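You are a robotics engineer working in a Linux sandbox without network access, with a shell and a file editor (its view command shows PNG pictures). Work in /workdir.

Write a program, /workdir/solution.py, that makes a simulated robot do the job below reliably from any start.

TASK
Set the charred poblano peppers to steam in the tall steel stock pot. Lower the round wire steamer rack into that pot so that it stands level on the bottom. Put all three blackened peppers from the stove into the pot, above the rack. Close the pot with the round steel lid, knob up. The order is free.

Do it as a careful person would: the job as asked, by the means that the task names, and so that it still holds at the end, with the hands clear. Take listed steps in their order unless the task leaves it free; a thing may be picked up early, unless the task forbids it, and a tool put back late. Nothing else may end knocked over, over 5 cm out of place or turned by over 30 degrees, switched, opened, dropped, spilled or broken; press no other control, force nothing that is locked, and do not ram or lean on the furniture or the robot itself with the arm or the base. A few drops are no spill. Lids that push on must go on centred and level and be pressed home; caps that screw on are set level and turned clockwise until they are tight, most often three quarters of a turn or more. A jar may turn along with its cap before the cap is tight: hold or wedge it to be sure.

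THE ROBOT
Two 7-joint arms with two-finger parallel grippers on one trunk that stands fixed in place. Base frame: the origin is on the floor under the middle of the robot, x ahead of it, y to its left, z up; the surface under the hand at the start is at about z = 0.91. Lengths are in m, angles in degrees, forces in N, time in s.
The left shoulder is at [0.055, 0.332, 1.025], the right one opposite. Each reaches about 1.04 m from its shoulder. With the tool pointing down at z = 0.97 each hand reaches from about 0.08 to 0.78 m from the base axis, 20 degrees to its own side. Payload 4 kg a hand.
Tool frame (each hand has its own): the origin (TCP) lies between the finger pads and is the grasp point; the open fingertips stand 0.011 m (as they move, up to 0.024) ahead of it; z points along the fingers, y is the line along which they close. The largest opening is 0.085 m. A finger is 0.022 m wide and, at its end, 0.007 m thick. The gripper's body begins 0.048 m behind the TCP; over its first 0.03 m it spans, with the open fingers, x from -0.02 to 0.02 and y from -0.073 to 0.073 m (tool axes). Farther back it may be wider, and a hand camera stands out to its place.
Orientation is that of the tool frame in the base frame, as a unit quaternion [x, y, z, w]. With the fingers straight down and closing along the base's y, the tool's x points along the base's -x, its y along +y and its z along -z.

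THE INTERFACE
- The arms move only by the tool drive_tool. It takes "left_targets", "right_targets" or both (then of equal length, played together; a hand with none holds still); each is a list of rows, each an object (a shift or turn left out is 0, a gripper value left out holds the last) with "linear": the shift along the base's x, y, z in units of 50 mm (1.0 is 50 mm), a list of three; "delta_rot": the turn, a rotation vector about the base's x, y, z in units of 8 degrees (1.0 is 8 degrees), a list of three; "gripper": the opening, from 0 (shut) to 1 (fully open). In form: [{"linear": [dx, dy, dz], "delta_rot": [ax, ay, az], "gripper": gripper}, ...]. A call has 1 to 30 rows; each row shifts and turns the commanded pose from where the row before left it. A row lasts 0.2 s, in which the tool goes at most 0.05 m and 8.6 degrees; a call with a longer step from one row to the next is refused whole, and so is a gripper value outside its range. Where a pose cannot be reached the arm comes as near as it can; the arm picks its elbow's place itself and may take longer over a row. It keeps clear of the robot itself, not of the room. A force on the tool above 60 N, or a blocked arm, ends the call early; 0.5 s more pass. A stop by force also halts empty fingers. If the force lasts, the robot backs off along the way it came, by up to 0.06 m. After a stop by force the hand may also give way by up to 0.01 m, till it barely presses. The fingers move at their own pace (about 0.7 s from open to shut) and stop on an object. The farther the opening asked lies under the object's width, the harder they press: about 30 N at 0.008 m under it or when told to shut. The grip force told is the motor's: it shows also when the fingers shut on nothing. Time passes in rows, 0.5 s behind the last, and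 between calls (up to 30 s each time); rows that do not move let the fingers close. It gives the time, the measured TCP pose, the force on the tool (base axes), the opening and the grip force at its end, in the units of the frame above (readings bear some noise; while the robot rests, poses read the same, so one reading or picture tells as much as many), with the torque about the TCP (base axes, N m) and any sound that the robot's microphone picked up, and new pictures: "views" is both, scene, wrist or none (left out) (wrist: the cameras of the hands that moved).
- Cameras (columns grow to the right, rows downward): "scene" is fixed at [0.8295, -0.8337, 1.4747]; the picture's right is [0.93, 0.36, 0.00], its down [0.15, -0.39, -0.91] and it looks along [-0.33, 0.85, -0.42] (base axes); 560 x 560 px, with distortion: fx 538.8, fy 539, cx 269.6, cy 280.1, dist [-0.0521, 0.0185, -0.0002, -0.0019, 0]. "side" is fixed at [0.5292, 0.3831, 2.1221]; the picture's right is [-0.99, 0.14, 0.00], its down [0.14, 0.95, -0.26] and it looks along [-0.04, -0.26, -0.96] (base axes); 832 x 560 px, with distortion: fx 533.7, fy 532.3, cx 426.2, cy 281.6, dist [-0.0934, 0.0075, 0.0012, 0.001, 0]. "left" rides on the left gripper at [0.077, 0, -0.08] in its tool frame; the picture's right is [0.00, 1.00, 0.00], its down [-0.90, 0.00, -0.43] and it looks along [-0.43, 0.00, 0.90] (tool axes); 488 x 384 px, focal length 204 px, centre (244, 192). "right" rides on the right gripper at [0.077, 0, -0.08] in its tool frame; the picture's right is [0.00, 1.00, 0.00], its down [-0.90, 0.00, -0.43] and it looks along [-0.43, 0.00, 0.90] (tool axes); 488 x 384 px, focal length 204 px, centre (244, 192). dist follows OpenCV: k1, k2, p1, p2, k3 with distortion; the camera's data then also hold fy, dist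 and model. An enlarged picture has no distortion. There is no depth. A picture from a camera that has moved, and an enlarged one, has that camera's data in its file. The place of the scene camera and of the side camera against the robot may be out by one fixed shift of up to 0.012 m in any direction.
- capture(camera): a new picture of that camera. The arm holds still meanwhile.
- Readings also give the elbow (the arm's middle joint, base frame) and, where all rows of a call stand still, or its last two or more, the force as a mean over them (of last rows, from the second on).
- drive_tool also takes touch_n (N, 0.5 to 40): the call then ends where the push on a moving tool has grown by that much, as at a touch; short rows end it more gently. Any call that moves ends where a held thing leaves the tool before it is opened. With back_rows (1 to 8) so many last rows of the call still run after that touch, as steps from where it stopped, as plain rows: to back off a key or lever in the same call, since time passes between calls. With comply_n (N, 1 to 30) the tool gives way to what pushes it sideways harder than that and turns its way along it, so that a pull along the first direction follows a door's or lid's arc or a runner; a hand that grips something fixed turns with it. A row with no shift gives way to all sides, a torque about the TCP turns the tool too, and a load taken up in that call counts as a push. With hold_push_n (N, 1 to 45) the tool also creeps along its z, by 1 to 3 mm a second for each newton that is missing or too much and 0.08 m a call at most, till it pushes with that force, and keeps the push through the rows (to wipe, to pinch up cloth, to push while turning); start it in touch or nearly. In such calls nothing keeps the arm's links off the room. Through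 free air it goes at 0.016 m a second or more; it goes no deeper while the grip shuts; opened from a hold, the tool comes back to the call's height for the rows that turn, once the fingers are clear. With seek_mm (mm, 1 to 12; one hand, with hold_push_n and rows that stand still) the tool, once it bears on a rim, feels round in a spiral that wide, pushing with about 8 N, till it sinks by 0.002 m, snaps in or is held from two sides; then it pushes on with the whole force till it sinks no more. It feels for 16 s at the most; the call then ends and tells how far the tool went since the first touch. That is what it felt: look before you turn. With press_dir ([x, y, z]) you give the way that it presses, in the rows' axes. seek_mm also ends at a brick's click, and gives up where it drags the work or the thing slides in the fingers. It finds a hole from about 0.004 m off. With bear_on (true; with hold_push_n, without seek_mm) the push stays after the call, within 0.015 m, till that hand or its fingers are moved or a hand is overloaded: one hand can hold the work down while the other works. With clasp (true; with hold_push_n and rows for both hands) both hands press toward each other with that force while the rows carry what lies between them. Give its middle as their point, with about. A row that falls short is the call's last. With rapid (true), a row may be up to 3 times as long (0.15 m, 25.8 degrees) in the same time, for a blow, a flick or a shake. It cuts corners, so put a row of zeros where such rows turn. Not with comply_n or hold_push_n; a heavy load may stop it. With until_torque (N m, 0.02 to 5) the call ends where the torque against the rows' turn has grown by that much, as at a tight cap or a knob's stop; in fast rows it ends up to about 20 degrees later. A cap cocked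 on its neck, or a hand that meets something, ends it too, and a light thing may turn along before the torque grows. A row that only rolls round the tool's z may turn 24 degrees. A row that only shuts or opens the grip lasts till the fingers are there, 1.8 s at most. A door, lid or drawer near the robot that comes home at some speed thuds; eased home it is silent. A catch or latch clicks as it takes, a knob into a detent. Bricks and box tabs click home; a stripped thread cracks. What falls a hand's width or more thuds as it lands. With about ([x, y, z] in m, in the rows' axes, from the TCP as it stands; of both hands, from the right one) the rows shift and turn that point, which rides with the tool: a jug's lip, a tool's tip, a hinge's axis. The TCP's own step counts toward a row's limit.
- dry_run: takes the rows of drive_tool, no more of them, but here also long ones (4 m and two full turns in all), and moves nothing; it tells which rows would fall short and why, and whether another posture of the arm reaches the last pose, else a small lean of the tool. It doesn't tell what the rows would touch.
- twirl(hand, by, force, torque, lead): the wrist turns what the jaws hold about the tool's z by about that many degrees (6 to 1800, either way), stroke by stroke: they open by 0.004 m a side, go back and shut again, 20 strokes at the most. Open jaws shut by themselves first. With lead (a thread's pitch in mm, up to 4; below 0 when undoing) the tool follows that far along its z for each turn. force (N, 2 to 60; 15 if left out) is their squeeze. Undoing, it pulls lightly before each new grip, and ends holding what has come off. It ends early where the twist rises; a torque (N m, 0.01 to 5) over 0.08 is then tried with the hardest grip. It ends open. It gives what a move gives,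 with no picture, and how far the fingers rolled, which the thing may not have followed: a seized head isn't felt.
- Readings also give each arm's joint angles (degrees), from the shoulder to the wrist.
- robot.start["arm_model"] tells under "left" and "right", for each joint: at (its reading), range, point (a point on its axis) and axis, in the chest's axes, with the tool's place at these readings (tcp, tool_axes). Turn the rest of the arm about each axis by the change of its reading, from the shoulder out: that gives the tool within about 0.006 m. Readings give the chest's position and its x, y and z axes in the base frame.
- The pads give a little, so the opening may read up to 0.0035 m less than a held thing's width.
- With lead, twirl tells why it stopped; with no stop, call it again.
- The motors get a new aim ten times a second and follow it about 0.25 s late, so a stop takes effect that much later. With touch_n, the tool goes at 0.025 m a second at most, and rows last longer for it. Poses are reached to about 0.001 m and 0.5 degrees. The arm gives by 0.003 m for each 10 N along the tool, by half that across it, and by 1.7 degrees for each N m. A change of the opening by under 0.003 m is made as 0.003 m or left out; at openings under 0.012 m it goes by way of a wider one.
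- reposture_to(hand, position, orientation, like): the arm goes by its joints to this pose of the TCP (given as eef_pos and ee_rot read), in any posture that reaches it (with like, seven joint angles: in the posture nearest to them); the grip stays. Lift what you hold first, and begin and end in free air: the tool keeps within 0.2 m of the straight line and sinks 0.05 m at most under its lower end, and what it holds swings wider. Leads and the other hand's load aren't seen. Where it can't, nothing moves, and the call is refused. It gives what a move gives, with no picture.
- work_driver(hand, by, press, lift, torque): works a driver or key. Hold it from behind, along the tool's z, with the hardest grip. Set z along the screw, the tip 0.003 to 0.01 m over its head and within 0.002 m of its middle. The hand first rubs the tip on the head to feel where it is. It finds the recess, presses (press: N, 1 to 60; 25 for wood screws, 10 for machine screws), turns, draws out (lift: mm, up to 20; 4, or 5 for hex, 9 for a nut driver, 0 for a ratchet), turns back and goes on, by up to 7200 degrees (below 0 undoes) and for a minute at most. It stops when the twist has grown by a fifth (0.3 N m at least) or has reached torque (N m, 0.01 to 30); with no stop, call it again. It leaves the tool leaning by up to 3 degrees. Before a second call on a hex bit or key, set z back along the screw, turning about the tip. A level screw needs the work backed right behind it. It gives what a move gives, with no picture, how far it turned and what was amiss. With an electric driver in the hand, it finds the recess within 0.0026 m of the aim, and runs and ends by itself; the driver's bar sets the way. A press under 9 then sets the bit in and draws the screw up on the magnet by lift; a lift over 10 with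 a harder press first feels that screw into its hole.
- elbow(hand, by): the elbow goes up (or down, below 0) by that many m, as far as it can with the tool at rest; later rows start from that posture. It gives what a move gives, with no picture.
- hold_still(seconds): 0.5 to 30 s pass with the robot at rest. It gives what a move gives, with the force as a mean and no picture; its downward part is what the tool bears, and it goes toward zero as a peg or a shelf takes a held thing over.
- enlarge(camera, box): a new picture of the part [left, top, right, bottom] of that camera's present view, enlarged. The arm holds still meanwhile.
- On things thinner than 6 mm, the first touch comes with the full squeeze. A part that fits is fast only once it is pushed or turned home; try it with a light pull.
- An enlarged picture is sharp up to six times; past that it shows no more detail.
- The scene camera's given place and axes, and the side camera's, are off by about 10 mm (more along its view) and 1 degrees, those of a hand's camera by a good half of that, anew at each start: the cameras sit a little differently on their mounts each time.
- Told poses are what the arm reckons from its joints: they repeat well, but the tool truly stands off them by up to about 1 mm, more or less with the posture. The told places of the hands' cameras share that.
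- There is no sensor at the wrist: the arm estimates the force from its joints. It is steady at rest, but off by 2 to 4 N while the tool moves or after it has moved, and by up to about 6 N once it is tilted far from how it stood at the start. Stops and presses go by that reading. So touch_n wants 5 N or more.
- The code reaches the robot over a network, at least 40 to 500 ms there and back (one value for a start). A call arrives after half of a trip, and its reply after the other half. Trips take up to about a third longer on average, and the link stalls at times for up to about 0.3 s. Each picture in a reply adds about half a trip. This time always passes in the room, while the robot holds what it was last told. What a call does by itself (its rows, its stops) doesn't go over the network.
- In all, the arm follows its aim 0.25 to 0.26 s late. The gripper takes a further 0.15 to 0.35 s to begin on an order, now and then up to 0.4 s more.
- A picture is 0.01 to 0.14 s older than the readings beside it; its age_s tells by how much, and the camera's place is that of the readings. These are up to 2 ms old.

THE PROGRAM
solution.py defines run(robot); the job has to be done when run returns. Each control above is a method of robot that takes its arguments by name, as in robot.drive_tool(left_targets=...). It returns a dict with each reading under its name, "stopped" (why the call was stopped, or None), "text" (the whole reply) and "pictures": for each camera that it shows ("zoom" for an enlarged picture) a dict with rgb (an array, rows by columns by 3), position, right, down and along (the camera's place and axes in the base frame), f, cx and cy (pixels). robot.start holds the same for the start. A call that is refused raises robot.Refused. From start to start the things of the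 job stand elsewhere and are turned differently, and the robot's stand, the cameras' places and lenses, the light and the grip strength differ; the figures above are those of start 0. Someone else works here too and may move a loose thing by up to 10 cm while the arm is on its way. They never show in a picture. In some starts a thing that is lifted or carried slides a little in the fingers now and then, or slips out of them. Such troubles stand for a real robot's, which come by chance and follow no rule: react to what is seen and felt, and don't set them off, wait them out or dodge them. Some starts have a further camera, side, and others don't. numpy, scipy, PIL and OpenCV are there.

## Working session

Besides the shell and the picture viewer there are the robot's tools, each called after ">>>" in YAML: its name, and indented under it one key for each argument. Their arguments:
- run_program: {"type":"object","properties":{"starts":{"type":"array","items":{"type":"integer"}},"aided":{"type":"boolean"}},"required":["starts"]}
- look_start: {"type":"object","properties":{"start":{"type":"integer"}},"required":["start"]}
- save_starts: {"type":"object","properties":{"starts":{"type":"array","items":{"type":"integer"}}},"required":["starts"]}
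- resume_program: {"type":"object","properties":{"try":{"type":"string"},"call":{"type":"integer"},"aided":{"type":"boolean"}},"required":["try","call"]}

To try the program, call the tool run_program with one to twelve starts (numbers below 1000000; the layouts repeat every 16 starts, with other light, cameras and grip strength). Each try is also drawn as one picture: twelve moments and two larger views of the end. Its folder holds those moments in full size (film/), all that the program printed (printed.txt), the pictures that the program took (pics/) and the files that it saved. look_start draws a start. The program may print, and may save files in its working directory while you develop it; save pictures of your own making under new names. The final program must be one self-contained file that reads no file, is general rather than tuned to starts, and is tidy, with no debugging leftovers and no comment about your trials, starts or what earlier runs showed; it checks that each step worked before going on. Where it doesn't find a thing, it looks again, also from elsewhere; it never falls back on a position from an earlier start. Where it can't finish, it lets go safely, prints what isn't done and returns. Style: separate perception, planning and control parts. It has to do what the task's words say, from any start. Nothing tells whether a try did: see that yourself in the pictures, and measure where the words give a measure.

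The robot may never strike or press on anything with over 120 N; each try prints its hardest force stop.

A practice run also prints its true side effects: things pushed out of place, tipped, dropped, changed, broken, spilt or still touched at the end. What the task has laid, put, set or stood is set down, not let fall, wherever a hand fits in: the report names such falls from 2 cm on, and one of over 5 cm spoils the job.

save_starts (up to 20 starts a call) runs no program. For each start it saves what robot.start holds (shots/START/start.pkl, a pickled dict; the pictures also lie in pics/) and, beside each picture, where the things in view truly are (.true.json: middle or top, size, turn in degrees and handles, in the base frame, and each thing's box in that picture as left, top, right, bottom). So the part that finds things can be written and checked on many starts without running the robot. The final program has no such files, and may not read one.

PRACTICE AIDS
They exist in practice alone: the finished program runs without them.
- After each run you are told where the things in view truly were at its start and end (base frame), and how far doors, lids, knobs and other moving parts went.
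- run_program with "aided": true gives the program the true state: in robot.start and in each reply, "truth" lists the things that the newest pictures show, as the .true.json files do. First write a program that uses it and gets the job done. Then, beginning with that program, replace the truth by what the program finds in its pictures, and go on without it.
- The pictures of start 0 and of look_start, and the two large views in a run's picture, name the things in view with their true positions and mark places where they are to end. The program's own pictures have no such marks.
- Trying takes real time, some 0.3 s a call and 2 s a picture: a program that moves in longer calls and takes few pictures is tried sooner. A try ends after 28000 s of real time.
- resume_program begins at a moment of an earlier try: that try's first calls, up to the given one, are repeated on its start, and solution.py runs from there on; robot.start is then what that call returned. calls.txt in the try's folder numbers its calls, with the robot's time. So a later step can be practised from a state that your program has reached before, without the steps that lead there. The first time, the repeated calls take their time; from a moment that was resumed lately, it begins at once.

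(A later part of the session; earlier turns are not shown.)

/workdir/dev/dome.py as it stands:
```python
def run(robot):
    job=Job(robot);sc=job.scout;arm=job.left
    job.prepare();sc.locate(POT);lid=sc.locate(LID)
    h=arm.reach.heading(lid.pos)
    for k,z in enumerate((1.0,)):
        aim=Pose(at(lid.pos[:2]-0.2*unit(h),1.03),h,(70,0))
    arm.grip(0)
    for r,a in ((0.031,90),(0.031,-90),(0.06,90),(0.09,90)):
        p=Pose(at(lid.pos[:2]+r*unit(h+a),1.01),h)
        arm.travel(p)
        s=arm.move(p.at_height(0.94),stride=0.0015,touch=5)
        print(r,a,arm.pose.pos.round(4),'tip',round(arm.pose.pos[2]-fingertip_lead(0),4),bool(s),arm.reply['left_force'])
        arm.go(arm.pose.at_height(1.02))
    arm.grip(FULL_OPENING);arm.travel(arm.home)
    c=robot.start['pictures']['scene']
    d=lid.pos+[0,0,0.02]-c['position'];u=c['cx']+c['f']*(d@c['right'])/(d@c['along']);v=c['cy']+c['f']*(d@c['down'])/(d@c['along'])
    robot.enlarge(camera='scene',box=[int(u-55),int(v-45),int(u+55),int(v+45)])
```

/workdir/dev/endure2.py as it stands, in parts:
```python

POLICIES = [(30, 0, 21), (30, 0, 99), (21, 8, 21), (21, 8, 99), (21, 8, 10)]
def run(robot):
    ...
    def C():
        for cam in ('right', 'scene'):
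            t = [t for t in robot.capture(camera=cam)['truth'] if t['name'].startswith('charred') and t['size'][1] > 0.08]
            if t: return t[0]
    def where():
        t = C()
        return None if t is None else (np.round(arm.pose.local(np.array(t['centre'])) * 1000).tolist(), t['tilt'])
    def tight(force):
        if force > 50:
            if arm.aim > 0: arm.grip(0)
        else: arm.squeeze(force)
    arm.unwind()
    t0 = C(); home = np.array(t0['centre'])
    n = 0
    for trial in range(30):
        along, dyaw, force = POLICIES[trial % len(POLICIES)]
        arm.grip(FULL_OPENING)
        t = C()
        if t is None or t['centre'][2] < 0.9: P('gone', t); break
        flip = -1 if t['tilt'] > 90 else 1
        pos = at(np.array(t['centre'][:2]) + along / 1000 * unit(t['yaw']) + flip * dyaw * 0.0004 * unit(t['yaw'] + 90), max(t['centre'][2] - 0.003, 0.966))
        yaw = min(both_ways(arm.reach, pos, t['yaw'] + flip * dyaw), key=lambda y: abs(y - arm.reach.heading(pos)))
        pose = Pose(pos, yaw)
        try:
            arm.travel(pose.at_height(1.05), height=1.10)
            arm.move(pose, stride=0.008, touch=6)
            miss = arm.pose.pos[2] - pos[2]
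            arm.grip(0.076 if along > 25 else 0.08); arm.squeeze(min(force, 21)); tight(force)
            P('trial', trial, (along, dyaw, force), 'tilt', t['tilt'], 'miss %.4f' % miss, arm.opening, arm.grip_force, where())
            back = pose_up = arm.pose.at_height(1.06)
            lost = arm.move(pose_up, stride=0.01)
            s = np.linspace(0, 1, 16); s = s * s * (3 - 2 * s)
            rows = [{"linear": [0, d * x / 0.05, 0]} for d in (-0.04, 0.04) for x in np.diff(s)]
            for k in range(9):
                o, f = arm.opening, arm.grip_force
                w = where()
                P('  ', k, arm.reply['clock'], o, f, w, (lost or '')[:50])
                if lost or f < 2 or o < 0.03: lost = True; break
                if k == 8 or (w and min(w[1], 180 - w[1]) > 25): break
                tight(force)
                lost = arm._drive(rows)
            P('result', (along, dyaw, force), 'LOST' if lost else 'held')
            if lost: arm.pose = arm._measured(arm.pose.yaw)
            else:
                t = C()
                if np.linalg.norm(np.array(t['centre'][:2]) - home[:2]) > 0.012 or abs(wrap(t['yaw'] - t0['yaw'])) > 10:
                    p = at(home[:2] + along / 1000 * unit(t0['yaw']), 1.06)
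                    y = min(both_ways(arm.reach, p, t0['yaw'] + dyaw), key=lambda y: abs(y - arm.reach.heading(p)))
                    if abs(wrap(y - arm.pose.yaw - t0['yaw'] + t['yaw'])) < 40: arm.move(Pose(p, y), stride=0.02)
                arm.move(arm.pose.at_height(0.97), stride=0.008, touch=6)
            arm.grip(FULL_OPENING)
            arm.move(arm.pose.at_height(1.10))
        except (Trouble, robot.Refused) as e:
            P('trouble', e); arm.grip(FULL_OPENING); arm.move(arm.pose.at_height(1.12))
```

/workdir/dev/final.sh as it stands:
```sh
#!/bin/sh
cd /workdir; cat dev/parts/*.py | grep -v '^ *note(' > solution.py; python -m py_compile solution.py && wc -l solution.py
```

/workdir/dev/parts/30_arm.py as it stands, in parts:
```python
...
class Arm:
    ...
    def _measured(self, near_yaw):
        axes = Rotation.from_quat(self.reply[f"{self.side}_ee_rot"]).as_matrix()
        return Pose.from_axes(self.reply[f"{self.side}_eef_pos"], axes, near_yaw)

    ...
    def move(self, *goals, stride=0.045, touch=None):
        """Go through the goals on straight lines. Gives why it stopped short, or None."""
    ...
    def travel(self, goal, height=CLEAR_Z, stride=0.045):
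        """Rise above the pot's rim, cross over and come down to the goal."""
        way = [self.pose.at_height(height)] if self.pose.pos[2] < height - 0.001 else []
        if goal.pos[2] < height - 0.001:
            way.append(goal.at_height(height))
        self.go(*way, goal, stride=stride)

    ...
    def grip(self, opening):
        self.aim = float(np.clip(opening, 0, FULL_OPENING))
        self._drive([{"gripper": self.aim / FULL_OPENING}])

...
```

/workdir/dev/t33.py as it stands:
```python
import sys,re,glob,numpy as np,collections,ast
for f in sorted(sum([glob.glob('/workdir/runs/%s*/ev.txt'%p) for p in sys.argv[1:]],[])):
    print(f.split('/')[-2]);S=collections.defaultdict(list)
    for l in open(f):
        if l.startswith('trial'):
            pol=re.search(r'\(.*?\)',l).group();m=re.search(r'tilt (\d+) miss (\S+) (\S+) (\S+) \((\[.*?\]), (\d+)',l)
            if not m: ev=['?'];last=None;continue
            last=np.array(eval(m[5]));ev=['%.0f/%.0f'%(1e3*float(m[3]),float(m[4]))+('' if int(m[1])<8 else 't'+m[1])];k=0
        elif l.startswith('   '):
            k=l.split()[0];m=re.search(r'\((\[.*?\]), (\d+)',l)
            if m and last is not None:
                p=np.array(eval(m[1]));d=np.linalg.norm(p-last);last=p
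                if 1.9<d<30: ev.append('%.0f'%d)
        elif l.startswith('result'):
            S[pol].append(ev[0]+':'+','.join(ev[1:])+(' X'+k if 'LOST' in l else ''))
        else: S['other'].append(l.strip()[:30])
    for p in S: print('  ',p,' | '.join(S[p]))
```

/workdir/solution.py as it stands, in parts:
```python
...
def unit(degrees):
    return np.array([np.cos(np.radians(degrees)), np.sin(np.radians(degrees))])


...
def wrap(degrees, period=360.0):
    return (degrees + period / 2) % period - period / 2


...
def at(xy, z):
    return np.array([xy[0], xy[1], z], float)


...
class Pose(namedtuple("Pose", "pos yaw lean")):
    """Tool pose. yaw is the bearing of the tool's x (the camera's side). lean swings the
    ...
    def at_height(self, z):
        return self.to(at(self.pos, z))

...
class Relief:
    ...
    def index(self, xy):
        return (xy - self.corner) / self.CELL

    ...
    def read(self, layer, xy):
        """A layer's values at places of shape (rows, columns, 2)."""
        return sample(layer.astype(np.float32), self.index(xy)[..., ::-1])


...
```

```bash
cd /workdir; python - <<'E'
s=open('dev/endure2.py').read()
s=s.replace("POLICIES = [(30, 0, 21), (30, 0, 99), (21, 8, 21), (21, 8, 99), (21, 8, 10)]","POLICIES = [(21, 8, 21), (30, 0, 21), (30, 0, 99), (21, 8, 99), (15, 10, 21)]")
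s=s.replace("t0 = C(); home = np.array(t0['centre'])","t0 = C(); home = np.array([0.72, -0.15, 0.935])")
s=s.replace("range(30)","range(50)").replace("max(t['centre'][2] - 0.003, 0.966)","max(t['centre'][2] - 0.003, 0.931)")
s=s.replace("arm.travel(pose.at_height(1.05), height=1.10)","arm.travel(pose.at_height(pos[2] + 0.05), height=1.10)").replace("arm.move(pose, stride=0.008, touch=6)","arm.move(pose, stride=0.005, touch=10)")
s=s.replace("arm.grip(0.076 if along > 25 else 0.08)","arm.grip(0.076 if along > 25 else 0.081)")
s=s.replace("""arm.pose.at_height(1.06)
            lost = arm.move(pose_up, stride=0.01)""","""arm.pose.at_height(1.02)
            lost = arm.move(pose_up, stride=0.01)
            p = at(home[:2] + along / 1000 * unit(t0['yaw']), 1.02)
            lost = lost or arm.move(Pose(p, arm.pose.yaw + wrap(t0['yaw'] - t['yaw'], 180)), stride=0.02)""")
s=s.replace("s = np.linspace(0, 1, 16)","s = np.linspace(0, 1, 8)").replace("for d in (-0.04, 0.04)","for d in (0.1, -0.1, 0.1, -0.1)")
a=s.index("                t = C()\n                if np.linalg.norm");b=s.index("                arm.move(arm.pose.at_height(0.97)")
s=s[:a]+s[b:]
s=s.replace("arm.move(arm.pose.at_height(0.97), stride=0.008, touch=6)","arm.move(arm.pose.at_height(0.934), stride=0.005, touch=10)")
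s=s.replace("range(9)","range(12)").replace("k == 8","k == 11")
open('dev/endure3.py','w').write(s)
E
cat dev/parts/[0-2]*.py dev/parts/30_arm.py dev/endure3.py | grep -v '^ *note(' > solution.py; python -m py_compile solution.py
```

```text
(no output)
```

>>> run_program:
  starts: [3007,31,47,111]
  aided: true

```text
start 3007: the program ran to its end; ended at 2474 s after 2136 calls; force stops 1, the hardest at 60 N; side effects: chile was dropped, not set down; charred poblano pepper was let fall 8 cm into its place; picture: runs/056_start3007/film.png
truly, at the start (base frame, m): steamer rack middle [0.73, 0.17, 0.931], turned -90.0 degrees; tamale pot top [0.5, -0.03, 0.917], turned 0.0 degrees; charred poblano pepper middle [0.551, -0.347, 0.968], turned 70.0 degrees; tamale pot middle [0.5, -0.03, 1.008], turned 0.0 degrees; charred poblano pepper middle [0.613, -0.315, 0.964], turned 73.0 degrees; charred poblano pepper middle [0.585, -0.434, 0.972], turned -144.0 degrees; tamale pot lid middle [0.412, 0.285, 0.942], turned 130.0 degrees; burner cap middle [0.55, -0.375, 0.93], turned -90.0 degrees; left rear burner knob middle [0.314, -0.355, 0.832], turned to 128.0 degrees (shut 0.0, open 170.0); left front burner knob middle [0.314, -0.245, 0.832], turned to 128.0 degrees (shut 0.0, open 170.0); burner grate middle [0.665, -0.375, 0.93], turned -90.0 degrees; oven dial middle [0.314, -0.55, 0.832], turned to 0.0 degrees (shut 0.0, open 270.0); tongs middle [0.407, 0.672, 0.927], turned 0.0 degrees
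truly, at the end (base frame, m): steamer rack middle [0.73, 0.174, 0.931], turned -90.0 degrees; tamale pot top [0.475, 0.003, 0.917], turned 29.0 degrees; charred poblano pepper middle [0.551, -0.347, 0.968], turned 70.0 degrees; tamale pot middle [0.475, 0.003, 1.008], turned 29.0 degrees; charred poblano pepper middle [0.613, -0.315, 0.964], turned 73.0 degrees; charred poblano pepper middle [0.701, 0.0, 0.934], turned -141.0 degrees; tamale pot lid middle [0.412, 0.285, 0.942], turned 130.0 degrees; masa harina bowl middle [0.95, -0.035, 0.946], turned -90.0 degrees; dial middle [0.92, 0.22, 0.96], turned to 0.0 degrees (shut 0.0, open 355.0); top drawer middle [0.528, 0.065, 0.78], slid to 0.0 (shut 0.0, open 0.475); kitchen timer middle [0.92, 0.22, 0.929], turned -82.0 degrees; tongs middle [0.407, 0.672, 0.927], turned 0.0 degrees; burner grate middle [0.665, -0.375, 0.93], turned -90.0 degrees; burner cap middle [0.78, -0.375, 0.93], turned -90.0 degrees; burner cap middle [0.55, -0.375, 0.93], turned -90.0 degrees
truly, parts that move: left rear burner knob turns from 0 (shut) to 170 (open) degrees: 128 at the start, 128 to 128 on the way, 128 at the end; left front burner knob turns from 0 (shut) to 170 (open) degrees: 128 at the start, 128 to 128 on the way, 128 at the end; oven dial turns from 0 (shut) to 270 (open) degrees: 0 at the start, 0 to 0 on the way, 0 at the end; top drawer slides from 0 (shut) to 475 (open) mm: 0 at the start, 0 to 0 on the way, 0 at the end; dial turns from 0 (shut) to 355 (open) degrees: 0 at the start, 0 to 0 on the way, 0 at the end; second drawer slides from 0 (shut) to 475 (open) mm: 0 at the start, 0 to 0 on the way, 0 at the end

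start 31: the program ran to its end; ended at 2916 s after 2450 calls; force stops 0; side effects: none; picture: runs/056_start31/film.png
truly, at the start (base frame, m): steamer rack middle [0.73, 0.17, 0.931], turned -90.0 degrees; tamale pot top [0.5, -0.03, 0.917], turned 0.0 degrees; charred poblano pepper middle [0.551, -0.347, 0.968], turned 70.0 degrees; tamale pot middle [0.5, -0.03, 1.008], turned 0.0 degrees; charred poblano pepper middle [0.613, -0.315, 0.964], turned 73.0 degrees; charred poblano pepper middle [0.585, -0.434, 0.972], turned -144.0 degrees; tamale pot lid middle [0.412, 0.285, 0.942], turned 130.0 degrees; burner cap middle [0.55, -0.375, 0.93], turned -90.0 degrees; left rear burner knob middle [0.314, -0.355, 0.832], turned to 128.0 degrees (shut 0.0, open 170.0); left front burner knob middle [0.314, -0.245, 0.832], turned to 128.0 degrees (shut 0.0, open 170.0); burner grate middle [0.665, -0.375, 0.93], turned -90.0 degrees; oven dial middle [0.314, -0.55, 0.832], turned to 0.0 degrees (shut 0.0, open 270.0); tongs middle [0.407, 0.672, 0.927], turned 0.0 degrees
truly, at the end (base frame, m): steamer rack middle [0.73, 0.181, 0.931], turned -90.0 degrees; tamale pot top [0.469, -0.006, 0.917], turned 16.0 degrees; charred poblano pepper middle [0.551, -0.347, 0.968], turned 70.0 degrees; tamale pot middle [0.469, -0.006, 1.008], turned 16.0 degrees; charred poblano pepper middle [0.613, -0.315, 0.964], turned 73.0 degrees; charred poblano pepper middle [0.702, 0.009, 0.934], turned -141.0 degrees; tamale pot lid middle [0.412, 0.285, 0.942], turned 130.0 degrees; masa harina bowl middle [0.95, -0.035, 0.946], turned -90.0 degrees; dial middle [0.92, 0.22, 0.96], turned to 0.0 degrees (shut 0.0, open 355.0); kitchen timer middle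 [0.92, 0.22, 0.929], turned -82.0 degrees; top drawer middle [0.528, 0.065, 0.78], slid to 0.0 (shut 0.0, open 0.475); tongs middle [0.407, 0.672, 0.927], turned 0.0 degrees; burner grate middle [0.665, -0.375, 0.93], turned -90.0 degrees; burner cap middle [0.78, -0.375, 0.93], turned -90.0 degrees; burner cap middle [0.55, -0.375, 0.93], turned -90.0 degrees
truly, parts that move: left rear burner knob turns from 0 (shut) to 170 (open) degrees: 128 at the start, 128 to 128 on the way, 128 at the end; left front burner knob turns from 0 (shut) to 170 (open) degrees: 128 at the start, 128 to 128 on the way, 128 at the end; oven dial turns from 0 (shut) to 270 (open) degrees: 0 at the start, 0 to 0 on the way, 0 at the end; top drawer slides from 0 (shut) to 475 (open) mm: 0 at the start, 0 to 0 on the way, 0 at the end; dial turns from 0 (shut) to 355 (open) degrees: 0 at the start, 0 to 0 on the way, 0 at the end

start 47: the program ran to its end; ended at 2845 s after 2411 calls; force stops 0; side effects: none; picture: runs/056_start47/film.png
truly, at the start (base frame, m): steamer rack middle [0.73, 0.17, 0.931], turned -90.0 degrees; tamale pot top [0.5, -0.03, 0.917], turned 0.0 degrees; charred poblano pepper middle [0.551, -0.347, 0.968], turned 70.0 degrees; tamale pot middle [0.5, -0.03, 1.008], turned 0.0 degrees; charred poblano pepper middle [0.613, -0.315, 0.964], turned 73.0 degrees; charred poblano pepper middle [0.585, -0.434, 0.972], turned -144.0 degrees; tamale pot lid middle [0.412, 0.285, 0.942], turned 130.0 degrees; burner cap middle [0.55, -0.375, 0.93], turned -90.0 degrees; left rear burner knob middle [0.314, -0.355, 0.832], turned to 128.0 degrees (shut 0.0, open 170.0); left front burner knob middle [0.314, -0.245, 0.832], turned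 to 128.0 degrees (shut 0.0, open 170.0); burner grate middle [0.665, -0.375, 0.93], turned -90.0 degrees; oven dial middle [0.314, -0.55, 0.832], turned to 0.0 degrees (shut 0.0, open 270.0); tongs middle [0.407, 0.672, 0.927], turned 0.0 degrees
truly, at the end (base frame, m): steamer rack middle [0.73, 0.178, 0.931], turned -89.0 degrees; tamale pot top [0.467, 0.002, 0.917], turned 21.0 degrees; charred poblano pepper middle [0.551, -0.347, 0.968], turned 70.0 degrees; tamale pot middle [0.467, 0.002, 1.008], turned 21.0 degrees; charred poblano pepper middle [0.613, -0.315, 0.964], turned 73.0 degrees; charred poblano pepper middle [0.701, 0.008, 0.934], turned -144.0 degrees; tamale pot lid middle [0.412, 0.285, 0.942], turned 130.0 degrees; masa harina bowl middle [0.95, -0.035, 0.946], turned -90.0 degrees; dial middle [0.92, 0.22, 0.96], turned to 0.0 degrees (shut 0.0, open 355.0); kitchen timer middle [0.92, 0.22, 0.929], turned -82.0 degrees; top drawer middle [0.528, 0.065, 0.78], slid to 0.0 (shut 0.0, open 0.475); tongs middle [0.407, 0.672, 0.927], turned 0.0 degrees; burner grate middle [0.665, -0.375, 0.93], turned -90.0 degrees; burner cap middle [0.78, -0.375, 0.93], turned -90.0 degrees; burner cap middle [0.55, -0.375, 0.93], turned -90.0 degrees
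truly, parts that move: left rear burner knob turns from 0 (shut) to 170 (open) degrees: 128 at the start, 128 to 128 on the way, 128 at the end; left front burner knob turns from 0 (shut) to 170 (open) degrees: 128 at the start, 128 to 128 on the way, 128 at the end; oven dial turns from 0 (shut) to 270 (open) degrees: 0 at the start, 0 to 0 on the way, 0 at the end; top drawer slides from 0 (shut) to 475 (open) mm: 0 at the start, 0 to 0 on the way, 0 at the end; dial turns from 0 (shut) to 355 (open) degrees: 0 at the start, 0 to 0 on the way, 0 at the end; second drawer slides from 0 (shut) to 475 (open) mm: 0 at the start, 0 to 0 on the way, 0 at the end

start 111: the program ran to its end; ended at 1865 s after 1630 calls; force stops 0; side effects: none; picture: runs/056_start111/film.png
truly, at the start (base frame, m): steamer rack middle [0.73, 0.17, 0.931], turned -90.0 degrees; tamale pot top [0.5, -0.03, 0.917], turned 0.0 degrees; charred poblano pepper middle [0.551, -0.347, 0.968], turned 70.0 degrees; tamale pot middle [0.5, -0.03, 1.008], turned 0.0 degrees; charred poblano pepper middle [0.613, -0.315, 0.964], turned 73.0 degrees; charred poblano pepper middle [0.585, -0.434, 0.972], turned -144.0 degrees; tamale pot lid middle [0.412, 0.285, 0.942], turned 130.0 degrees; burner cap middle [0.55, -0.375, 0.93], turned -90.0 degrees; left rear burner knob middle [0.314, -0.355, 0.832], turned to 128.0 degrees (shut 0.0, open 170.0); left front burner knob middle [0.314, -0.245, 0.832], turned to 128.0 degrees (shut 0.0, open 170.0); burner grate middle [0.665, -0.375, 0.93], turned -90.0 degrees; oven dial middle [0.314, -0.55, 0.832], turned to 0.0 degrees (shut 0.0, open 270.0); tongs middle [0.407, 0.672, 0.927], turned 0.0 degrees
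truly, at the end (base frame, m): steamer rack middle [0.731, 0.179, 0.931], turned -89.0 degrees; tamale pot top [0.467, -0.004, 0.917], turned 18.0 degrees; charred poblano pepper middle [0.551, -0.349, 0.968], turned 74.0 degrees; tamale pot middle [0.467, -0.004, 1.008], turned 18.0 degrees; charred poblano pepper middle [0.61, -0.313, 0.962], turned 69.0 degrees; charred poblano pepper middle [0.82, -0.225, 0.933], turned -165.0 degrees; tamale pot lid middle [0.412, 0.285, 0.942], turned 130.0 degrees; burner cap middle [0.78, -0.375, 0.93], turned -90.0 degrees; burner grate middle [0.665, -0.38, 0.93], turned -91.0 degrees; masa harina bowl middle [0.95, -0.035, 0.946], turned -90.0 degrees; burner cap middle [0.55, -0.375, 0.93], turned -90.0 degrees; spoon rest middle [0.703, -0.558, 0.924], turned -1.0 degrees; tongs middle [0.407, 0.672, 0.927], turned 0.0 degrees
truly, parts that move: left rear burner knob turns from 0 (shut) to 170 (open) degrees: 128 at the start, 128 to 128 on the way, 128 at the end; left front burner knob turns from 0 (shut) to 170 (open) degrees: 128 at the start, 128 to 128 on the way, 128 at the end; oven dial turns from 0 (shut) to 270 (open) degrees: 0 at the start, 0 to 0 on the way, 0 at the end; top drawer slides from 0 (shut) to 475 (open) mm: 0 at the start, 0 to 0 on the way, 0 at the end; dial turns from 0 (shut) to 355 (open) degrees: 0 at the start, 0 to 0 on the way, 0 at the end; second drawer slides from 0 (shut) to 475 (open) mm: 0 at the start, 0 to 0 on the way, 0 at the end
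```

```bash
cd /workdir; sh dev/final.sh; sed -i 's/if 1.9<d<30/if 2.9<d<30/' dev/t33.py; python dev/t33.py 056
```

```text
1322 solution.py
056_start111
   (21, 8, 21) 74/21:7,10,6,7,10,6,7,6,9,5 | 75/22:6,7,7,6,7,8,7,8,6,8 | 75/21:4,12,12,12,12,12,6,6,7,6,7 | 72/21:24 X0 | 72/21:26 X0 | 72/22:17 X0 | 16/1: X0 | 70/21:21 X0 | 17/12: X0
   (30, 0, 21) 70/22:5,7,6,6,6,6,6,7,6,8 | 70/22:11,5,7,4,5,6,6,6,7,5 | 70/21:6,5,5,6,7,6,7,5,8,7 | 70/22: X0 | 66/21:19 X0 | 65/21:28 X0 | 66/22:19 X0 | 13/0: X0 | 15/2: X0 | 16/8: X0
   (30, 0, 99) 70/22:4,4,7,5,5,7,4,8,6,7,5 | 70/20:3,5,5,5,5,6,5,6,6,6,6 | 70/22:3,12,13,11,13,11,8,6,7,6,7 | 4/1: X0 | 65/22:28 X0 | 63/20:27 X0 | 64/19:26 X0 | 0/18: X0 | 0/19: X0 | 0/17: X0
   (21, 8, 99) 75/21:8,6,7,7,7,6,8,8,6,8 | 74/21:7,7,7,6,8,7,8,6,7,7 | 75/21:3,12,11,12,12,12,7,8,6,6,6 | 74/21:29 X0 | 73/21:27 X0 | 72/22:27 X0 | 0/19: X0 | 0/18: X0 | 68/22: X0 | 0/13: X0
   (15, 10, 21) 78/21:7,9,8,8,8,6,7,7,6,8 | 78/22:8,9,7,8,8,8,8,7,6,7 | 77/21:12,11,13,12,12,12,7,7,5,6 | 75/22:21 X0 | 76/21:28 X0 | 14/2: X0 | 13/1: X0 | 67/20: X0 | 74/21:24 X0 | 12/1: X0
   other trouble the right arm stopped:
056_start3007
   (21, 8, 21) 75/22:5,6,5,5,4,7,6,7,9,5 | 74/22:11,12,12,12,14,9,13,8,6,6 | 75/21:6,12,12,12,12,12,11,12,7,8,6 | 75/21:13,12,12,12,11,12,13,12,6,7 | 75/21:11,12,12,12,12,12,12,12,6,8 | 75/21:4,13,12,11,12,13,12,11,9,6,7 | 74/21:12,12,12,13,12,11,13,8,6,6 | 74/26:13,12,12,12,12,11,12,7,6,7 | 74/27:12,11,12,14,12,11,12,12,6,7 | 75/21:12,11,12,12,12,12,11,12,6,7
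   (30, 0, 21) 70/21:11,7,6,5,4,6,5,5,4,4 | 70/21:4,12,12,11,13,12,13,11,8,6,5 | 70/27:11,13,12,13,11,13,11,7,5,8 | 70/21:12,12,12,13,11,13,11,7,7,8 | 69/22:11,12,13,11,14,11,7,6,8,6 | 70/27:12,12,11,13,11,12,6,7,7,7 | 70/21:7,12,12,11,13,12,13,12,8,5,6 | 70/27:6,13,12,12,11,13,12,7,8,7,6 | 70/22:3,13,11,12,11,13,12,7,6,8,6
   (30, 0, 99) 70/27:11,7,5,5,5,7,5,4,7,4 | 70/27:3,13,12,12,12,12,12,7,7,7,6 | 69/28:3,13,12,11,13,11,12,13,7,7,7 | 69/26:4,11,13,12,11,13,12,7,7,6,7 | 70/26:11,13,12,12,12,13,6,7,7,7 | 69/28:13,12,11,12,13,11,7,7,8,5 | 69/27:4,12,12,13,11,13,11,6,8,7,5 | 69/27:11,13,11,12,13,11,7,7,6,7 | 69/27:13,12,12,13,12,5,7,7,7,5 | 68/26:13,12,12,12,11,12,11,8,7,7
   (21, 8, 99) 74/27:5,5,6,5,6,6,6,6,7,6 | 74/27:12,12,12,12,11,12,13,11,6,9 | 74/27:12,12,12,13,11,14,11,7,7,6 | 74/27:5,12,12,12,12,12,11,12,8,6,8 | 74/27:5,12,11,13,12,11,12,13,11,8,7 | 74/27:13,12,12,11,13,12,12,12,6,7 | 74/27:13,12,12,12,12,12,12,12,7,6 | 74/27:12,12,12,11,11,12,12,7,7,7 | 74/28:11,13,12,12,12,11,12,12,6,8 | 74/27:12,13,12,11,14,12,11,12,6,7
   (15, 10, 21) 77/21:7,8,6,8,6,7,7,7,8,8 | 77/21:12,13,12,12,12,11,12,6,6,8 | 77/22:14,12,11,12,13,11,12,6,7,8 | 77/21:12,12,11,12,11,12,12,11,7,7 | 78/22:12,12,11,12,12,12,13,11,7,7 | 77/22:13,12,12,12,12,12,12,12,6,7 | 77/22:30,13,12,12,11,13,12,12,11,6,7 | 77/22:13,12,11,12,12,13,12,11,7,6 | 77/22:11,13,13,11,12,12,12,7,6,6 | 77/21:12,12,12,11,12,13,11,12,7,7
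   other trouble the right arm stopped:
056_start31
   (21, 8, 21) 74/25:5,8,6,9,7,6,6,9,6,7 | 74/24:6,6,7,6,8,7,5,9,7,6 | 74/24:12,12,12,12,12,12,5,7,5,7 | 73/25:12,12,12,12,12,12,6,7,7,4 | 73/24:11,12,13,11,12,6,9,5,7,5 | 73/25:13,11,12,12,13,11,8,8,6,7 | 73/25:3,13,12,13,10,14,11,6,7,6,6 | 73/24:14,12,12,12,12,11,7,7,6,5 | 73/24:13,12,12,12,11,13,8,7,6,5 | 73/25:3,12,13,12,12,11,8,7,6,6,6
   (30, 0, 21) 70/21:5,4,7,5,5,5,6,5,5,5 | 69/25:5,12,11,12,13,12,6,8,7,6,6 | 68/25:12,12,12,13,12,7,7,8,7,5 | 68/25:12,11,12,13,11,6,8,6,7,6 | 68/25:12,13,11,12,12,6,7,8,4,7 | 69/25:14,11,12,13,11,8,6,7,7,6 | 69/25:13,12,13,12,12,12,6,7,8,5 | 68/25:12,12,11,13,11,7,7,9,5,6 | 69/24:12,12,12,12,11,13,6,7,7,6 | 68/25:13,12,12,12,14,11,6,8,6,5
   (30, 0, 99) 70/31:6,5,5,4,5,5,6,4,6,7 | 69/31:4,12,12,12,13,11,8,7,6,7,5 | 68/31:13,13,14,10,13,12,7,8,5,5 | 68/31:13,11,12,11,13,6,7,7,6,5 | 68/31:12,13,11,12,12,13,6,7,7,5 | 68/31:6,12,12,13,11,15,11,7,7,6,6 | 68/32:4,12,12,12,13,12,11,8,7,7,5 | 68/30:6,16,11,12,12,13,11,9,6,8,5 | 68/31:12,11,12,13,12,6,9,6,5,7 | 68/30:4,11,12,13,12,12,7,7,6,7,5
   (21, 8, 99) 74/30:3,8,7,7,7,6,6,8,6,7,7 | 73/30:13,11,12,14,12,11,7,7,5,6 | 73/31:3,12,12,12,12,12,13,6,7,8,6 | 73/31:3,14,12,10,12,13,12,7,7,6,7 | 73/31:3,12,12,12,11,12,7,7,6,6,6 | 73/31:13,11,12,12,12,11,7,7,6,6 | 72/31:13,12,12,13,11,12,6,6,8,6 | 73/30:11,12,12,12,13,11,7,7,6,6 | 73/31:13,12,11,12,12,12,6,7,6,6 | 73/31:11,12,12,13,11,8,6,7,6,7
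   (15, 10, 21) 77/24:3,6,9,7,8,8,8,7,8,6,9 | 76/25:12,12,13,11,12,11,6,7,6,6 | 76/25:12,12,12,12,12,12,6,8,5,6 | 76/24:13,11,12,13,11,7,6,7,5,6 | 76/25:3,12,12,12,11,14,11,6,7,6,6 | 75/30:13,12,11,13,12,11,7,8,5,6 | 76/24:3,12,12,12,13,12,12,6,7,6,6 | 76/21:5,11,12,13,12,12,12,6,8,5,6 | 76/24:13,11,13,12,11,12,6,6,7,5 | 76/24:12,12,13,11,13,11,6,8,6,6
056_start47
   (21, 8, 21) 75/24:3,9,7,9,8,7,7,6,7,8,4 | 74/24:7,8,8,9,6,8,8,6,8,11 | 74/24:12,12,12,11,12,12,8,6,7,6 | 74/24:14,12,12,13,11,12,7,6,6,6 | 74/24:3,12,12,11,13,11,12,8,6,7,6 | 74/22:3,14,11,12,12,12,12,6,6,7,6 | 74/24:3,11,14,11,12,12,13,7,6,7,6 | 74/24:3,13,11,12,11,14,12,6,9,6,6 | 74/24:12,12,12,12,12,12,6,6,7,6 | 74/24:3,12,11,13,11,12,7,7,6,6,6
   (30, 0, 21) 69/24:5,7,7,6,6,7,4,7,5,7 | 69/24:3,7,7,8,9,8,7,11,12,8,5 | 70/24:13,11,13,11,12,11,7,8,6,7 | 70/24:13,12,12,12,11,7,7,8,5,7 | 69/23:13,11,13,12,13,11,7,7,7,6 | 70/24:12,12,12,12,11,7,7,7,5,7 | 70/24:12,11,13,11,13,11,8,6,6,6 | 69/25:12,13,11,12,13,11,7,7,6,5 | 70/24:12,11,13,11,12,13,6,7,6,5 | 70/24:12,13,11,13,12,6,8,7,6,6
   (30, 0, 99) 70/30:3,5,5,6,6,5,7,5,6,8,5 | 69/31:9,9,9,12,13,12,12,7,7,5 | 69/30:13,11,13,11,13,12,6,8,8,5 | 69/30:12,12,12,11,13,11,8,6,8,5 | 69/30:13,12,12,13,11,6,8,6,6,5 | 69/30:12,13,12,11,13,6,7,7,6,5 | 70/30:13,12,13,11,12,12,6,8,6,6 | 69/30:12,13,12,11,13,12,7,8,5,6 | 69/30:12,12,13,12,13,11,7,7,5,8 | 69/31:13,11,11,12,11,8,7,7,4,7
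   (21, 8, 99) 74/30:4,6,8,6,6,7,8,7,6,7,7 | 74/30:12,12,13,11,12,12,7,6,5,7 | 74/30:3,11,12,12,13,12,6,6,7,6,6 | 74/30:3,13,12,11,13,11,8,6,7,5,6 | 74/31:3,13,12,12,11,11,12,6,8,6,6 | 74/30:12,12,12,13,12,11,7,7,6,6 | 74/30:3,12,11,13,12,11,12,7,7,5,7 | 74/30:3,13,11,12,13,12,12,6,7,5,7 | 74/30:3,12,12,12,11,12,6,9,7,5,6 | 74/30:3,12,11,12,12,12,12,7,6,6,6
   (15, 10, 21) 77/23:7,8,8,8,9,6,8,7,7,6 | 77/24:3,13,12,12,12,11,12,6,8,6,5 | 77/24:3,12,13,12,13,11,12,7,6,6,5 | 77/24:3,12,12,13,11,12,11,8,7,6,5 | 77/24:3,12,12,12,12,12,12,6,7,7,6 | 76/23:3,12,14,11,12,11,12,7,6,8,6 | 77/23:3,14,11,13,12,11,11,8,6,9,5 | 77/24:3,12,12,14,12,11,11,6,8,6,5 | 77/24:12,11,12,12,12,11,8,6,6,5 | 77/24:12,12,13,11,13,11,6,7,5,7
```

```bash
cd /workdir; cat > dev/t34.py <<'E'
import sys,re,glob,numpy as np,collections
for f in sorted(sum([glob.glob('/workdir/runs/%s*/ev.txt'%p) for p in sys.argv[1:]],[])):
    S=collections.defaultdict(list);out=[]
    for l in open(f):
        if l.startswith('trial'): pol=re.search(r'\(.*?\)',l).group();T=[];n=l.split()[1]
        elif l.startswith('   '):
            a=l.split();m=re.search(r'\], (\d+)',l)
            if m: T.append((float(a[2])*1e3,int(m[1])))
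        elif l.startswith('result') and 'held' in l and T:
            T=np.array(T);d=np.abs(np.diff(T,axis=0))
            S[pol].append('%d'%np.sum((d[:,0]>0.7)|(d[:,1]>2.5))+'/%d'%(T[-1,1]-T[0,1]))
    print(f.split('/')[-2])
    for p in S: print('  ',p,' '.join(S[p]))
E
python dev/t34.py 056_start3007 056_start31 055_start3007
```

```text
055_start3007
   (30, 0, 21) 1/3 2/7 0/2 1/9 0/2
   (30, 0, 99) 1/6 0/2 0/2 1/6 1/5 1/5
   (21, 8, 21) 0/1 1/4 2/3 0/3 2/1
   (21, 8, 99) 0/1 1/5 1/3 0/1 0/1 1/3
   (21, 8, 10) 0/1 0/1 1/2 0/1 0/1 0/1
056_start3007
   (21, 8, 21) 1/2 0/4 1/-2 0/4 0/4 0/0 0/4 0/2 1/4 0/4
   (30, 0, 21) 0/1 1/-3 0/3 0/3 0/2 0/3 1/3 0/-2 0/-2
   (30, 0, 99) 0/2 0/0 1/1 0/-3 0/3 0/2 0/-3 0/2 1/0 0/3
   (21, 8, 99) 1/3 0/0 0/0 0/-1 0/-1 0/2 0/0 0/0 0/2 0/2
   (15, 10, 21) 1/3 0/2 0/3 0/2 0/1 0/4 0/4 1/3 0/3 2/4
056_start31
   (21, 8, 21) 0/2 0/1 0/1 0/0 0/1 1/5 0/1 0/1 0/-1 0/1
   (30, 0, 21) 0/2 0/-2 0/-3 0/1 0/1 1/3 0/1 1/1 0/1 0/1
   (30, 0, 99) 0/1 0/-2 1/2 1/1 0/0 1/-1 0/-2 1/2 0/1 1/2
   (21, 8, 99) 0/2 1/1 0/0 0/-1 0/0 0/0 0/2 0/-2 0/0 0/-2
   (15, 10, 21) 0/2 0/0 0/2 0/2 0/0 0/2 0/0 0/2 0/1 0/1
```

```bash
cd /workdir; python - <<'E'
s=open('dev/endure2.py').read()
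s=s.replace("POLICIES = [(30, 0, 21), (30, 0, 99), (21, 8, 21), (21, 8, 99), (21, 8, 10)]","POLICIES = [(21, 8, 21), (15, 10, 21), (21, 8, 99)] * 6 + [(30, 0, 99), (30, 0, 21)] * 6")
s=s.replace("if t is None or t['centre'][2] < 0.9:","if t is None or t['centre'][2] < 0.96 or 12 < t['tilt'] < 168:")
s=s.replace("arm.move(pose, stride=0.008, touch=6)","arm.move(pose, stride=0.005, touch=10)")
s=s.replace("arm.grip(0.076 if along > 25 else 0.08)","arm.grip(0.076 if along > 25 else 0.081)")
s=s.replace("arm.pose.at_height(1.06)\n            lost = arm.move(pose_up, stride=0.01)","arm.pose.at_height(1.2)\n            lost = arm.move(pose_up, stride=0.02)")
s=s.replace("for d in (-0.04, 0.04)","for d in (-0.15, 0.15)").replace("range(9)","range(12)").replace("k == 8","k == 11")
s=s.replace("""                t = C()
                if np.linalg.norm""","""                arm.pose = arm._measured(arm.pose.yaw); arm.move(back.at_height(1.06), stride=0.02); t = C()
                if np.linalg.norm""")
s=s.replace("arm.move(arm.pose.at_height(0.97), stride=0.008, touch=6)","arm.move(arm.pose.at_height(0.969), stride=0.005, touch=10)")
open('dev/endure4.py','w').write(s)
E
cat dev/parts/[0-2]*.py dev/parts/30_arm.py dev/endure4.py | grep -v '^ *note(' > solution.py; python -m py_compile solution.py
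```

```text
(no output)
```

>>> run_program:
  starts: [3007,46,2011,3004]
  aided: true

```text
start 3007: the program ran to its end; ended at 1560 s after 1326 calls; force stops 0; side effects: none; picture: runs/057_start3007/film.png
truly, at the start (base frame, m): steamer rack middle [0.73, 0.17, 0.931], turned -90.0 degrees; tamale pot top [0.5, -0.03, 0.917], turned 0.0 degrees; charred poblano pepper middle [0.551, -0.347, 0.968], turned 70.0 degrees; tamale pot middle [0.5, -0.03, 1.008], turned 0.0 degrees; charred poblano pepper middle [0.613, -0.315, 0.964], turned 73.0 degrees; charred poblano pepper middle [0.585, -0.434, 0.972], turned -144.0 degrees; tamale pot lid middle [0.412, 0.285, 0.942], turned 130.0 degrees; burner cap middle [0.55, -0.375, 0.93], turned -90.0 degrees; left rear burner knob middle [0.314, -0.355, 0.832], turned to 128.0 degrees (shut 0.0, open 170.0); left front burner knob middle [0.314, -0.245, 0.832], turned to 128.0 degrees (shut 0.0, open 170.0); burner grate middle [0.665, -0.375, 0.93], turned -90.0 degrees; oven dial middle [0.314, -0.55, 0.832], turned to 0.0 degrees (shut 0.0, open 270.0); tongs middle [0.407, 0.672, 0.927], turned 0.0 degrees
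truly, at the end (base frame, m): steamer rack middle [0.73, 0.17, 0.931], turned -90.0 degrees; tamale pot top [0.5, -0.03, 0.917], turned 0.0 degrees; charred poblano pepper middle [0.551, -0.346, 0.968], turned 71.0 degrees; tamale pot middle [0.5, -0.03, 1.008], turned 0.0 degrees; charred poblano pepper middle [0.61, -0.312, 0.963], turned 71.0 degrees; charred poblano pepper middle [0.594, -0.43, 0.972], turned -146.0 degrees; tamale pot lid middle [0.412, 0.285, 0.942], turned 130.0 degrees; burner cap middle [0.55, -0.375, 0.93], turned -90.0 degrees; burner grate middle [0.665, -0.375, 0.93], turned -90.0 degrees; spoon rest middle [0.703, -0.558, 0.924], turned -1.0 degrees; burner cap middle [0.78, -0.375, 0.93], turned -90.0 degrees; burner cap middle [0.55, -0.725, 0.93], turned -90.0 degrees; burner grate middle [0.665, -0.725, 0.93], turned -90.0 degrees; left rear burner knob middle [0.314, -0.355, 0.832], turned to 128.0 degrees (shut 0.0, open 170.0); burner cap middle [0.78, -0.725, 0.93], turned -90.0 degrees; tongs middle [0.407, 0.672, 0.927], turned 0.0 degrees
truly, parts that move: left rear burner knob turns from 0 (shut) to 170 (open) degrees: 128 at the start, 128 to 128 on the way, 128 at the end; left front burner knob turns from 0 (shut) to 170 (open) degrees: 128 at the start, 128 to 128 on the way, 128 at the end; oven dial turns from 0 (shut) to 270 (open) degrees: 0 at the start, 0 to 0 on the way, 0 at the end

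start 46: the program ran to its end; ended at 232 s after 109 calls; force stops 0; side effects: chile was dropped, not set down; charred poblano pepper was let fall 22 cm into its place; picture: runs/057_start46/film.png
truly, at the start (base frame, m): steamer rack middle [0.828, 0.136, 0.931], turned 102.0 degrees; tamale pot top [0.528, 0.028, 0.918], turned 176.0 degrees; charred poblano pepper middle [0.651, -0.247, 0.968], turned 70.0 degrees; tamale pot middle [0.528, 0.029, 1.008], turned 176.0 degrees; charred poblano pepper middle [0.713, -0.215, 0.964], turned 73.0 degrees; charred poblano pepper middle [0.685, -0.334, 0.972], turned -144.0 degrees; tamale pot lid middle [0.506, 0.427, 0.942], turned -174.0 degrees; left rear burner knob middle [0.414, -0.255, 0.832], turned to 128.0 degrees (shut 0.0, open 170.0); oven dial middle [0.414, -0.45, 0.832], turned to 0.0 degrees (shut 0.0, open 270.0); burner cap middle [0.65, -0.275, 0.93], turned -90.0 degrees; left front burner knob middle [0.414, -0.145, 0.832], turned to 128.0 degrees (shut 0.0, open 170.0); right rear burner knob middle [0.414, -0.645, 0.832], turned to 128.0 degrees (shut 0.0, open 170.0); burner grate middle [0.765, -0.275, 0.93], turned -90.0 degrees; burner cap middle [0.65, -0.625, 0.93], turned -90.0 degrees
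truly, at the end (base frame, m): steamer rack middle [0.828, 0.136, 0.931], turned 102.0 degrees; tamale pot top [0.528, 0.028, 0.918], turned 176.0 degrees; charred poblano pepper middle [0.651, -0.247, 0.968], turned 70.0 degrees; tamale pot middle [0.528, 0.029, 1.008], turned 176.0 degrees; charred poblano pepper middle [0.713, -0.215, 0.964], turned 73.0 degrees; charred poblano pepper middle [0.699, -0.418, 0.952], turned -148.0 degrees; tamale pot lid middle [0.506, 0.427, 0.942], turned -174.0 degrees; burner cap middle [0.65, -0.275, 0.93], turned -90.0 degrees; burner grate middle [0.765, -0.275, 0.93], turned -90.0 degrees; spoon rest middle [0.804, -0.46, 0.924], turned 1.0 degrees; burner cap middle [0.65, -0.625, 0.93], turned -90.0 degrees; burner cap middle [0.88, -0.275, 0.93], turned -90.0 degrees; burner grate middle [0.765, -0.625, 0.93], turned -90.0 degrees; burner cap middle [0.88, -0.625, 0.93], turned -90.0 degrees; oven dial middle [0.414, -0.45, 0.832], turned to 0.0 degrees (shut 0.0, open 270.0); left rear burner knob middle [0.414, -0.255, 0.832], turned to 128.0 degrees (shut 0.0, open 170.0)
truly, parts that move: left rear burner knob turns from 0 (shut) to 170 (open) degrees: 128 at the start, 128 to 128 on the way, 128 at the end; oven dial turns from 0 (shut) to 270 (open) degrees: 0 at the start, 0 to 0 on the way, 0 at the end; left front burner knob turns from 0 (shut) to 170 (open) degrees: 128 at the start, 128 to 128 on the way, 128 at the end; right rear burner knob turns from 0 (shut) to 170 (open) degrees: 128 at the start, 128 to 128 on the way, 128 at the end

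start 2011: the program ran to its end; ended at 1173 s after 833 calls; force stops 0; side effects: chile was dropped, not set down; charred poblano pepper was let fall 9 cm into its place; picture: runs/057_start2011/film.png
truly, at the start (base frame, m): steamer rack middle [0.83, 0.27, 0.931], turned -90.0 degrees; tamale pot top [0.494, 0.052, 0.917], turned 87.0 degrees; charred poblano pepper middle [0.651, -0.247, 0.968], turned 70.0 degrees; tamale pot middle [0.494, 0.052, 1.008], turned 87.0 degrees; charred poblano pepper middle [0.713, -0.215, 0.964], turned 73.0 degrees; charred poblano pepper middle [0.685, -0.334, 0.972], turned -144.0 degrees; tamale pot lid middle [0.499, 0.411, 0.942], turned -15.0 degrees; left rear burner knob middle [0.414, -0.255, 0.832], turned to 128.0 degrees (shut 0.0, open 170.0); oven dial middle [0.414, -0.45, 0.832], turned to 0.0 degrees (shut 0.0, open 270.0); burner cap middle [0.65, -0.275, 0.93], turned -90.0 degrees; left front burner knob middle [0.414, -0.145, 0.832], turned to 128.0 degrees (shut 0.0, open 170.0); right rear burner knob middle [0.414, -0.645, 0.832], turned to 128.0 degrees (shut 0.0, open 170.0); burner grate middle [0.765, -0.275, 0.93], turned -90.0 degrees; burner cap middle [0.65, -0.625, 0.93], turned -90.0 degrees
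truly, at the end (base frame, m): steamer rack middle [0.83, 0.27, 0.931], turned -90.0 degrees; tamale pot top [0.494, 0.052, 0.917], turned 87.0 degrees; charred poblano pepper middle [0.651, -0.247, 0.968], turned 71.0 degrees; tamale pot middle [0.494, 0.052, 1.008], turned 87.0 degrees; charred poblano pepper middle [0.711, -0.212, 0.963], turned 72.0 degrees; charred poblano pepper middle [0.733, -0.337, 0.96], turned 12.0 degrees; tamale pot lid middle [0.499, 0.411, 0.942], turned -15.0 degrees; burner cap middle [0.65, -0.275, 0.93], turned -90.0 degrees; burner grate middle [0.765, -0.275, 0.93], turned -90.0 degrees; spoon rest middle [0.803, -0.458, 0.924], turned -1.0 degrees; burner cap middle [0.88, -0.275, 0.93], turned -90.0 degrees; burner cap middle [0.65, -0.625, 0.93], turned -90.0 degrees; burner grate middle [0.765, -0.625, 0.93], turned -90.0 degrees; left rear burner knob middle [0.414, -0.255, 0.832], turned to 128.0 degrees (shut 0.0, open 170.0); oven dial middle [0.414, -0.45, 0.832], turned to 0.0 degrees (shut 0.0, open 270.0); burner cap middle [0.88, -0.625, 0.93], turned -90.0 degrees
truly, parts that move: left rear burner knob turns from 0 (shut) to 170 (open) degrees: 128 at the start, 128 to 128 on the way, 128 at the end; oven dial turns from 0 (shut) to 270 (open) degrees: 0 at the start, 0 to 0 on the way, 0 at the end; left front burner knob turns from 0 (shut) to 170 (open) degrees: 128 at the start, 128 to 128 on the way, 128 at the end; right rear burner knob turns from 0 (shut) to 170 (open) degrees: 128 at the start, 128 to 128 on the way, 128 at the end

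start 3004: the program ran to its end; ended at 1652 s after 1415 calls; force stops 0; side effects: none; picture: runs/057_start3004/film.png
truly, at the start (base frame, m): steamer rack middle [0.759, 0.347, 0.931], turned -87.0 degrees; tamale pot top [0.728, 0.011, 0.917], turned -13.0 degrees; charred poblano pepper middle [0.601, -0.297, 0.968], turned 70.0 degrees; tamale pot middle [0.728, 0.011, 1.008], turned -13.0 degrees; charred poblano pepper middle [0.663, -0.265, 0.964], turned 73.0 degrees; charred poblano pepper middle [0.635, -0.384, 0.972], turned -144.0 degrees; tamale pot lid middle [0.45, 0.317, 0.942], turned 1.0 degrees; left rear burner knob middle [0.364, -0.305, 0.832], turned to 128.0 degrees (shut 0.0, open 170.0); burner cap middle [0.6, -0.325, 0.93], turned -90.0 degrees; left front burner knob middle [0.364, -0.195, 0.832], turned to 128.0 degrees (shut 0.0, open 170.0); oven dial middle [0.364, -0.5, 0.832], turned to 0.0 degrees (shut 0.0, open 270.0); burner grate middle [0.715, -0.325, 0.93], turned -90.0 degrees; tongs middle [0.457, 0.722, 0.927], turned 0.0 degrees
truly, at the end (base frame, m): steamer rack middle [0.759, 0.347, 0.931], turned -87.0 degrees; tamale pot top [0.728, 0.011, 0.917], turned -13.0 degrees; charred poblano pepper middle [0.601, -0.296, 0.968], turned 72.0 degrees; tamale pot middle [0.728, 0.011, 1.008], turned -13.0 degrees; charred poblano pepper middle [0.66, -0.261, 0.963], turned 71.0 degrees; charred poblano pepper middle [0.639, -0.382, 0.972], turned -144.0 degrees; tamale pot lid middle [0.45, 0.317, 0.942], turned 1.0 degrees; burner cap middle [0.6, -0.325, 0.93], turned -90.0 degrees; burner grate middle [0.715, -0.325, 0.93], turned -90.0 degrees; spoon rest middle [0.753, -0.508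, 0.924], turned -1.0 degrees; burner cap middle [0.6, -0.675, 0.93], turned -90.0 degrees; burner grate middle [0.715, -0.675, 0.93], turned -90.0 degrees; left rear burner knob middle [0.364, -0.305, 0.832], turned to 128.0 degrees (shut 0.0, open 170.0); burner cap middle [0.83, -0.675, 0.93], turned -90.0 degrees; left front burner knob middle [0.364, -0.195, 0.832], turned to 128.0 degrees (shut 0.0, open 170.0); tongs middle [0.457, 0.722, 0.927], turned 0.0 degrees
truly, parts that move: left rear burner knob turns from 0 (shut) to 170 (open) degrees: 128 at the start, 128 to 128 on the way, 128 at the end; left front burner knob turns from 0 (shut) to 170 (open) degrees: 128 at the start, 128 to 128 on the way, 128 at the end; oven dial turns from 0 (shut) to 270 (open) degrees: 0 at the start, 0 to 0 on the way, 0 at the end; right rear burner knob turns from 0 (shut) to 170 (open) degrees: 128 at the start, 128 to 128 on the way, 128 at the end
```

```bash
cd /workdir; sh dev/final.sh; python dev/t34.py 057; for f in runs/057*/ev.txt; do echo $f; grep -B2 -E "LOST|gone|trouble" $f | cut -c1-90 | grep -v '^--' | head -12; done
```

```text
1322 solution.py
057_start2011
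   (21, 8, 21) 2/3 0/3 0/3 0/3 0/2
   (15, 10, 21) 1/4 0/4 0/3 0/4 0/4
   (21, 8, 99) 0/3 0/4 0/3 1/5 0/4 0/1
   (30, 0, 99) 0/0
   (30, 0, 21) 1/-2
057_start3004
   (21, 8, 21) 0/3 0/2 0/2 1/1 1/4 0/2
   (15, 10, 21) 1/4 0/2 0/2 1/4 1/3 2/3
   (21, 8, 99) 0/3 0/2 0/1 0/2 1/4 0/3
   (30, 0, 99) 0/2 0/2 0/3 0/3 0/3 1/2
   (30, 0, 21) 0/2 0/2 2/5 0/2 0/2 0/2
057_start3007
   (21, 8, 21) 0/6 0/5 0/5 2/7 0/4 0/5
   (15, 10, 21) 0/5 0/4 0/4 0/4 0/5 1/4
   (21, 8, 99) 0/4 0/5 0/6 1/6 1/6 0/5
   (30, 0, 99) 0/3 0/5 0/5 0/5 0/5 1/5
   (30, 0, 21) 2/6 0/5 0/3 0/4 0/5 0/4
057_start46
   (21, 8, 21) 3/1
runs/057_start2011/ev.txt
trial 15 (21, 8, 21) tilt 0 miss 0.0000 0.0819 0.1 ([22.0, 0.0, -3.0], 0)
   0 967.7 0.0721 0.0 ([-8.0, -3.0, 80.0], 2) stopped in row 8 (right hand): the held thin
result (21, 8, 21) LOST
trial 16 (15, 10, 21) tilt 2 miss 0.0000 0.0843 0.1 ([14.0, -1.0, -2.0], 9)
   0 985.1 0.0751 1.0 ([1.0, 7.0, 75.0], 12) stopped in row 7 (right hand): the held thing
result (15, 10, 21) LOST
   11 1157.6 0.0656 23.0 ([-89.0, 158.0, 9.0], 9) 
result (30, 0, 21) held
gone {'name': 'charred poblano pepper', 'centre': [0.733, -0.337, 0.96], 'size': [0.159, 0
runs/057_start3004/ev.txt
runs/057_start3007/ev.txt
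runs/057_start46/ev.txt
   8 226.3 0.0718 22.2 ([24.0, 0.0, -0.0], 18) 
   9 228.3 0.076 1.0 ([-49.0, -3.0, 221.0], 24) stopped in row 7 (right hand): the held th
result (15, 10, 21) LOST
gone {'name': 'charred poblano pepper', 'centre': [0.699, -0.418, 0.952], 'size': [0.159, 
```

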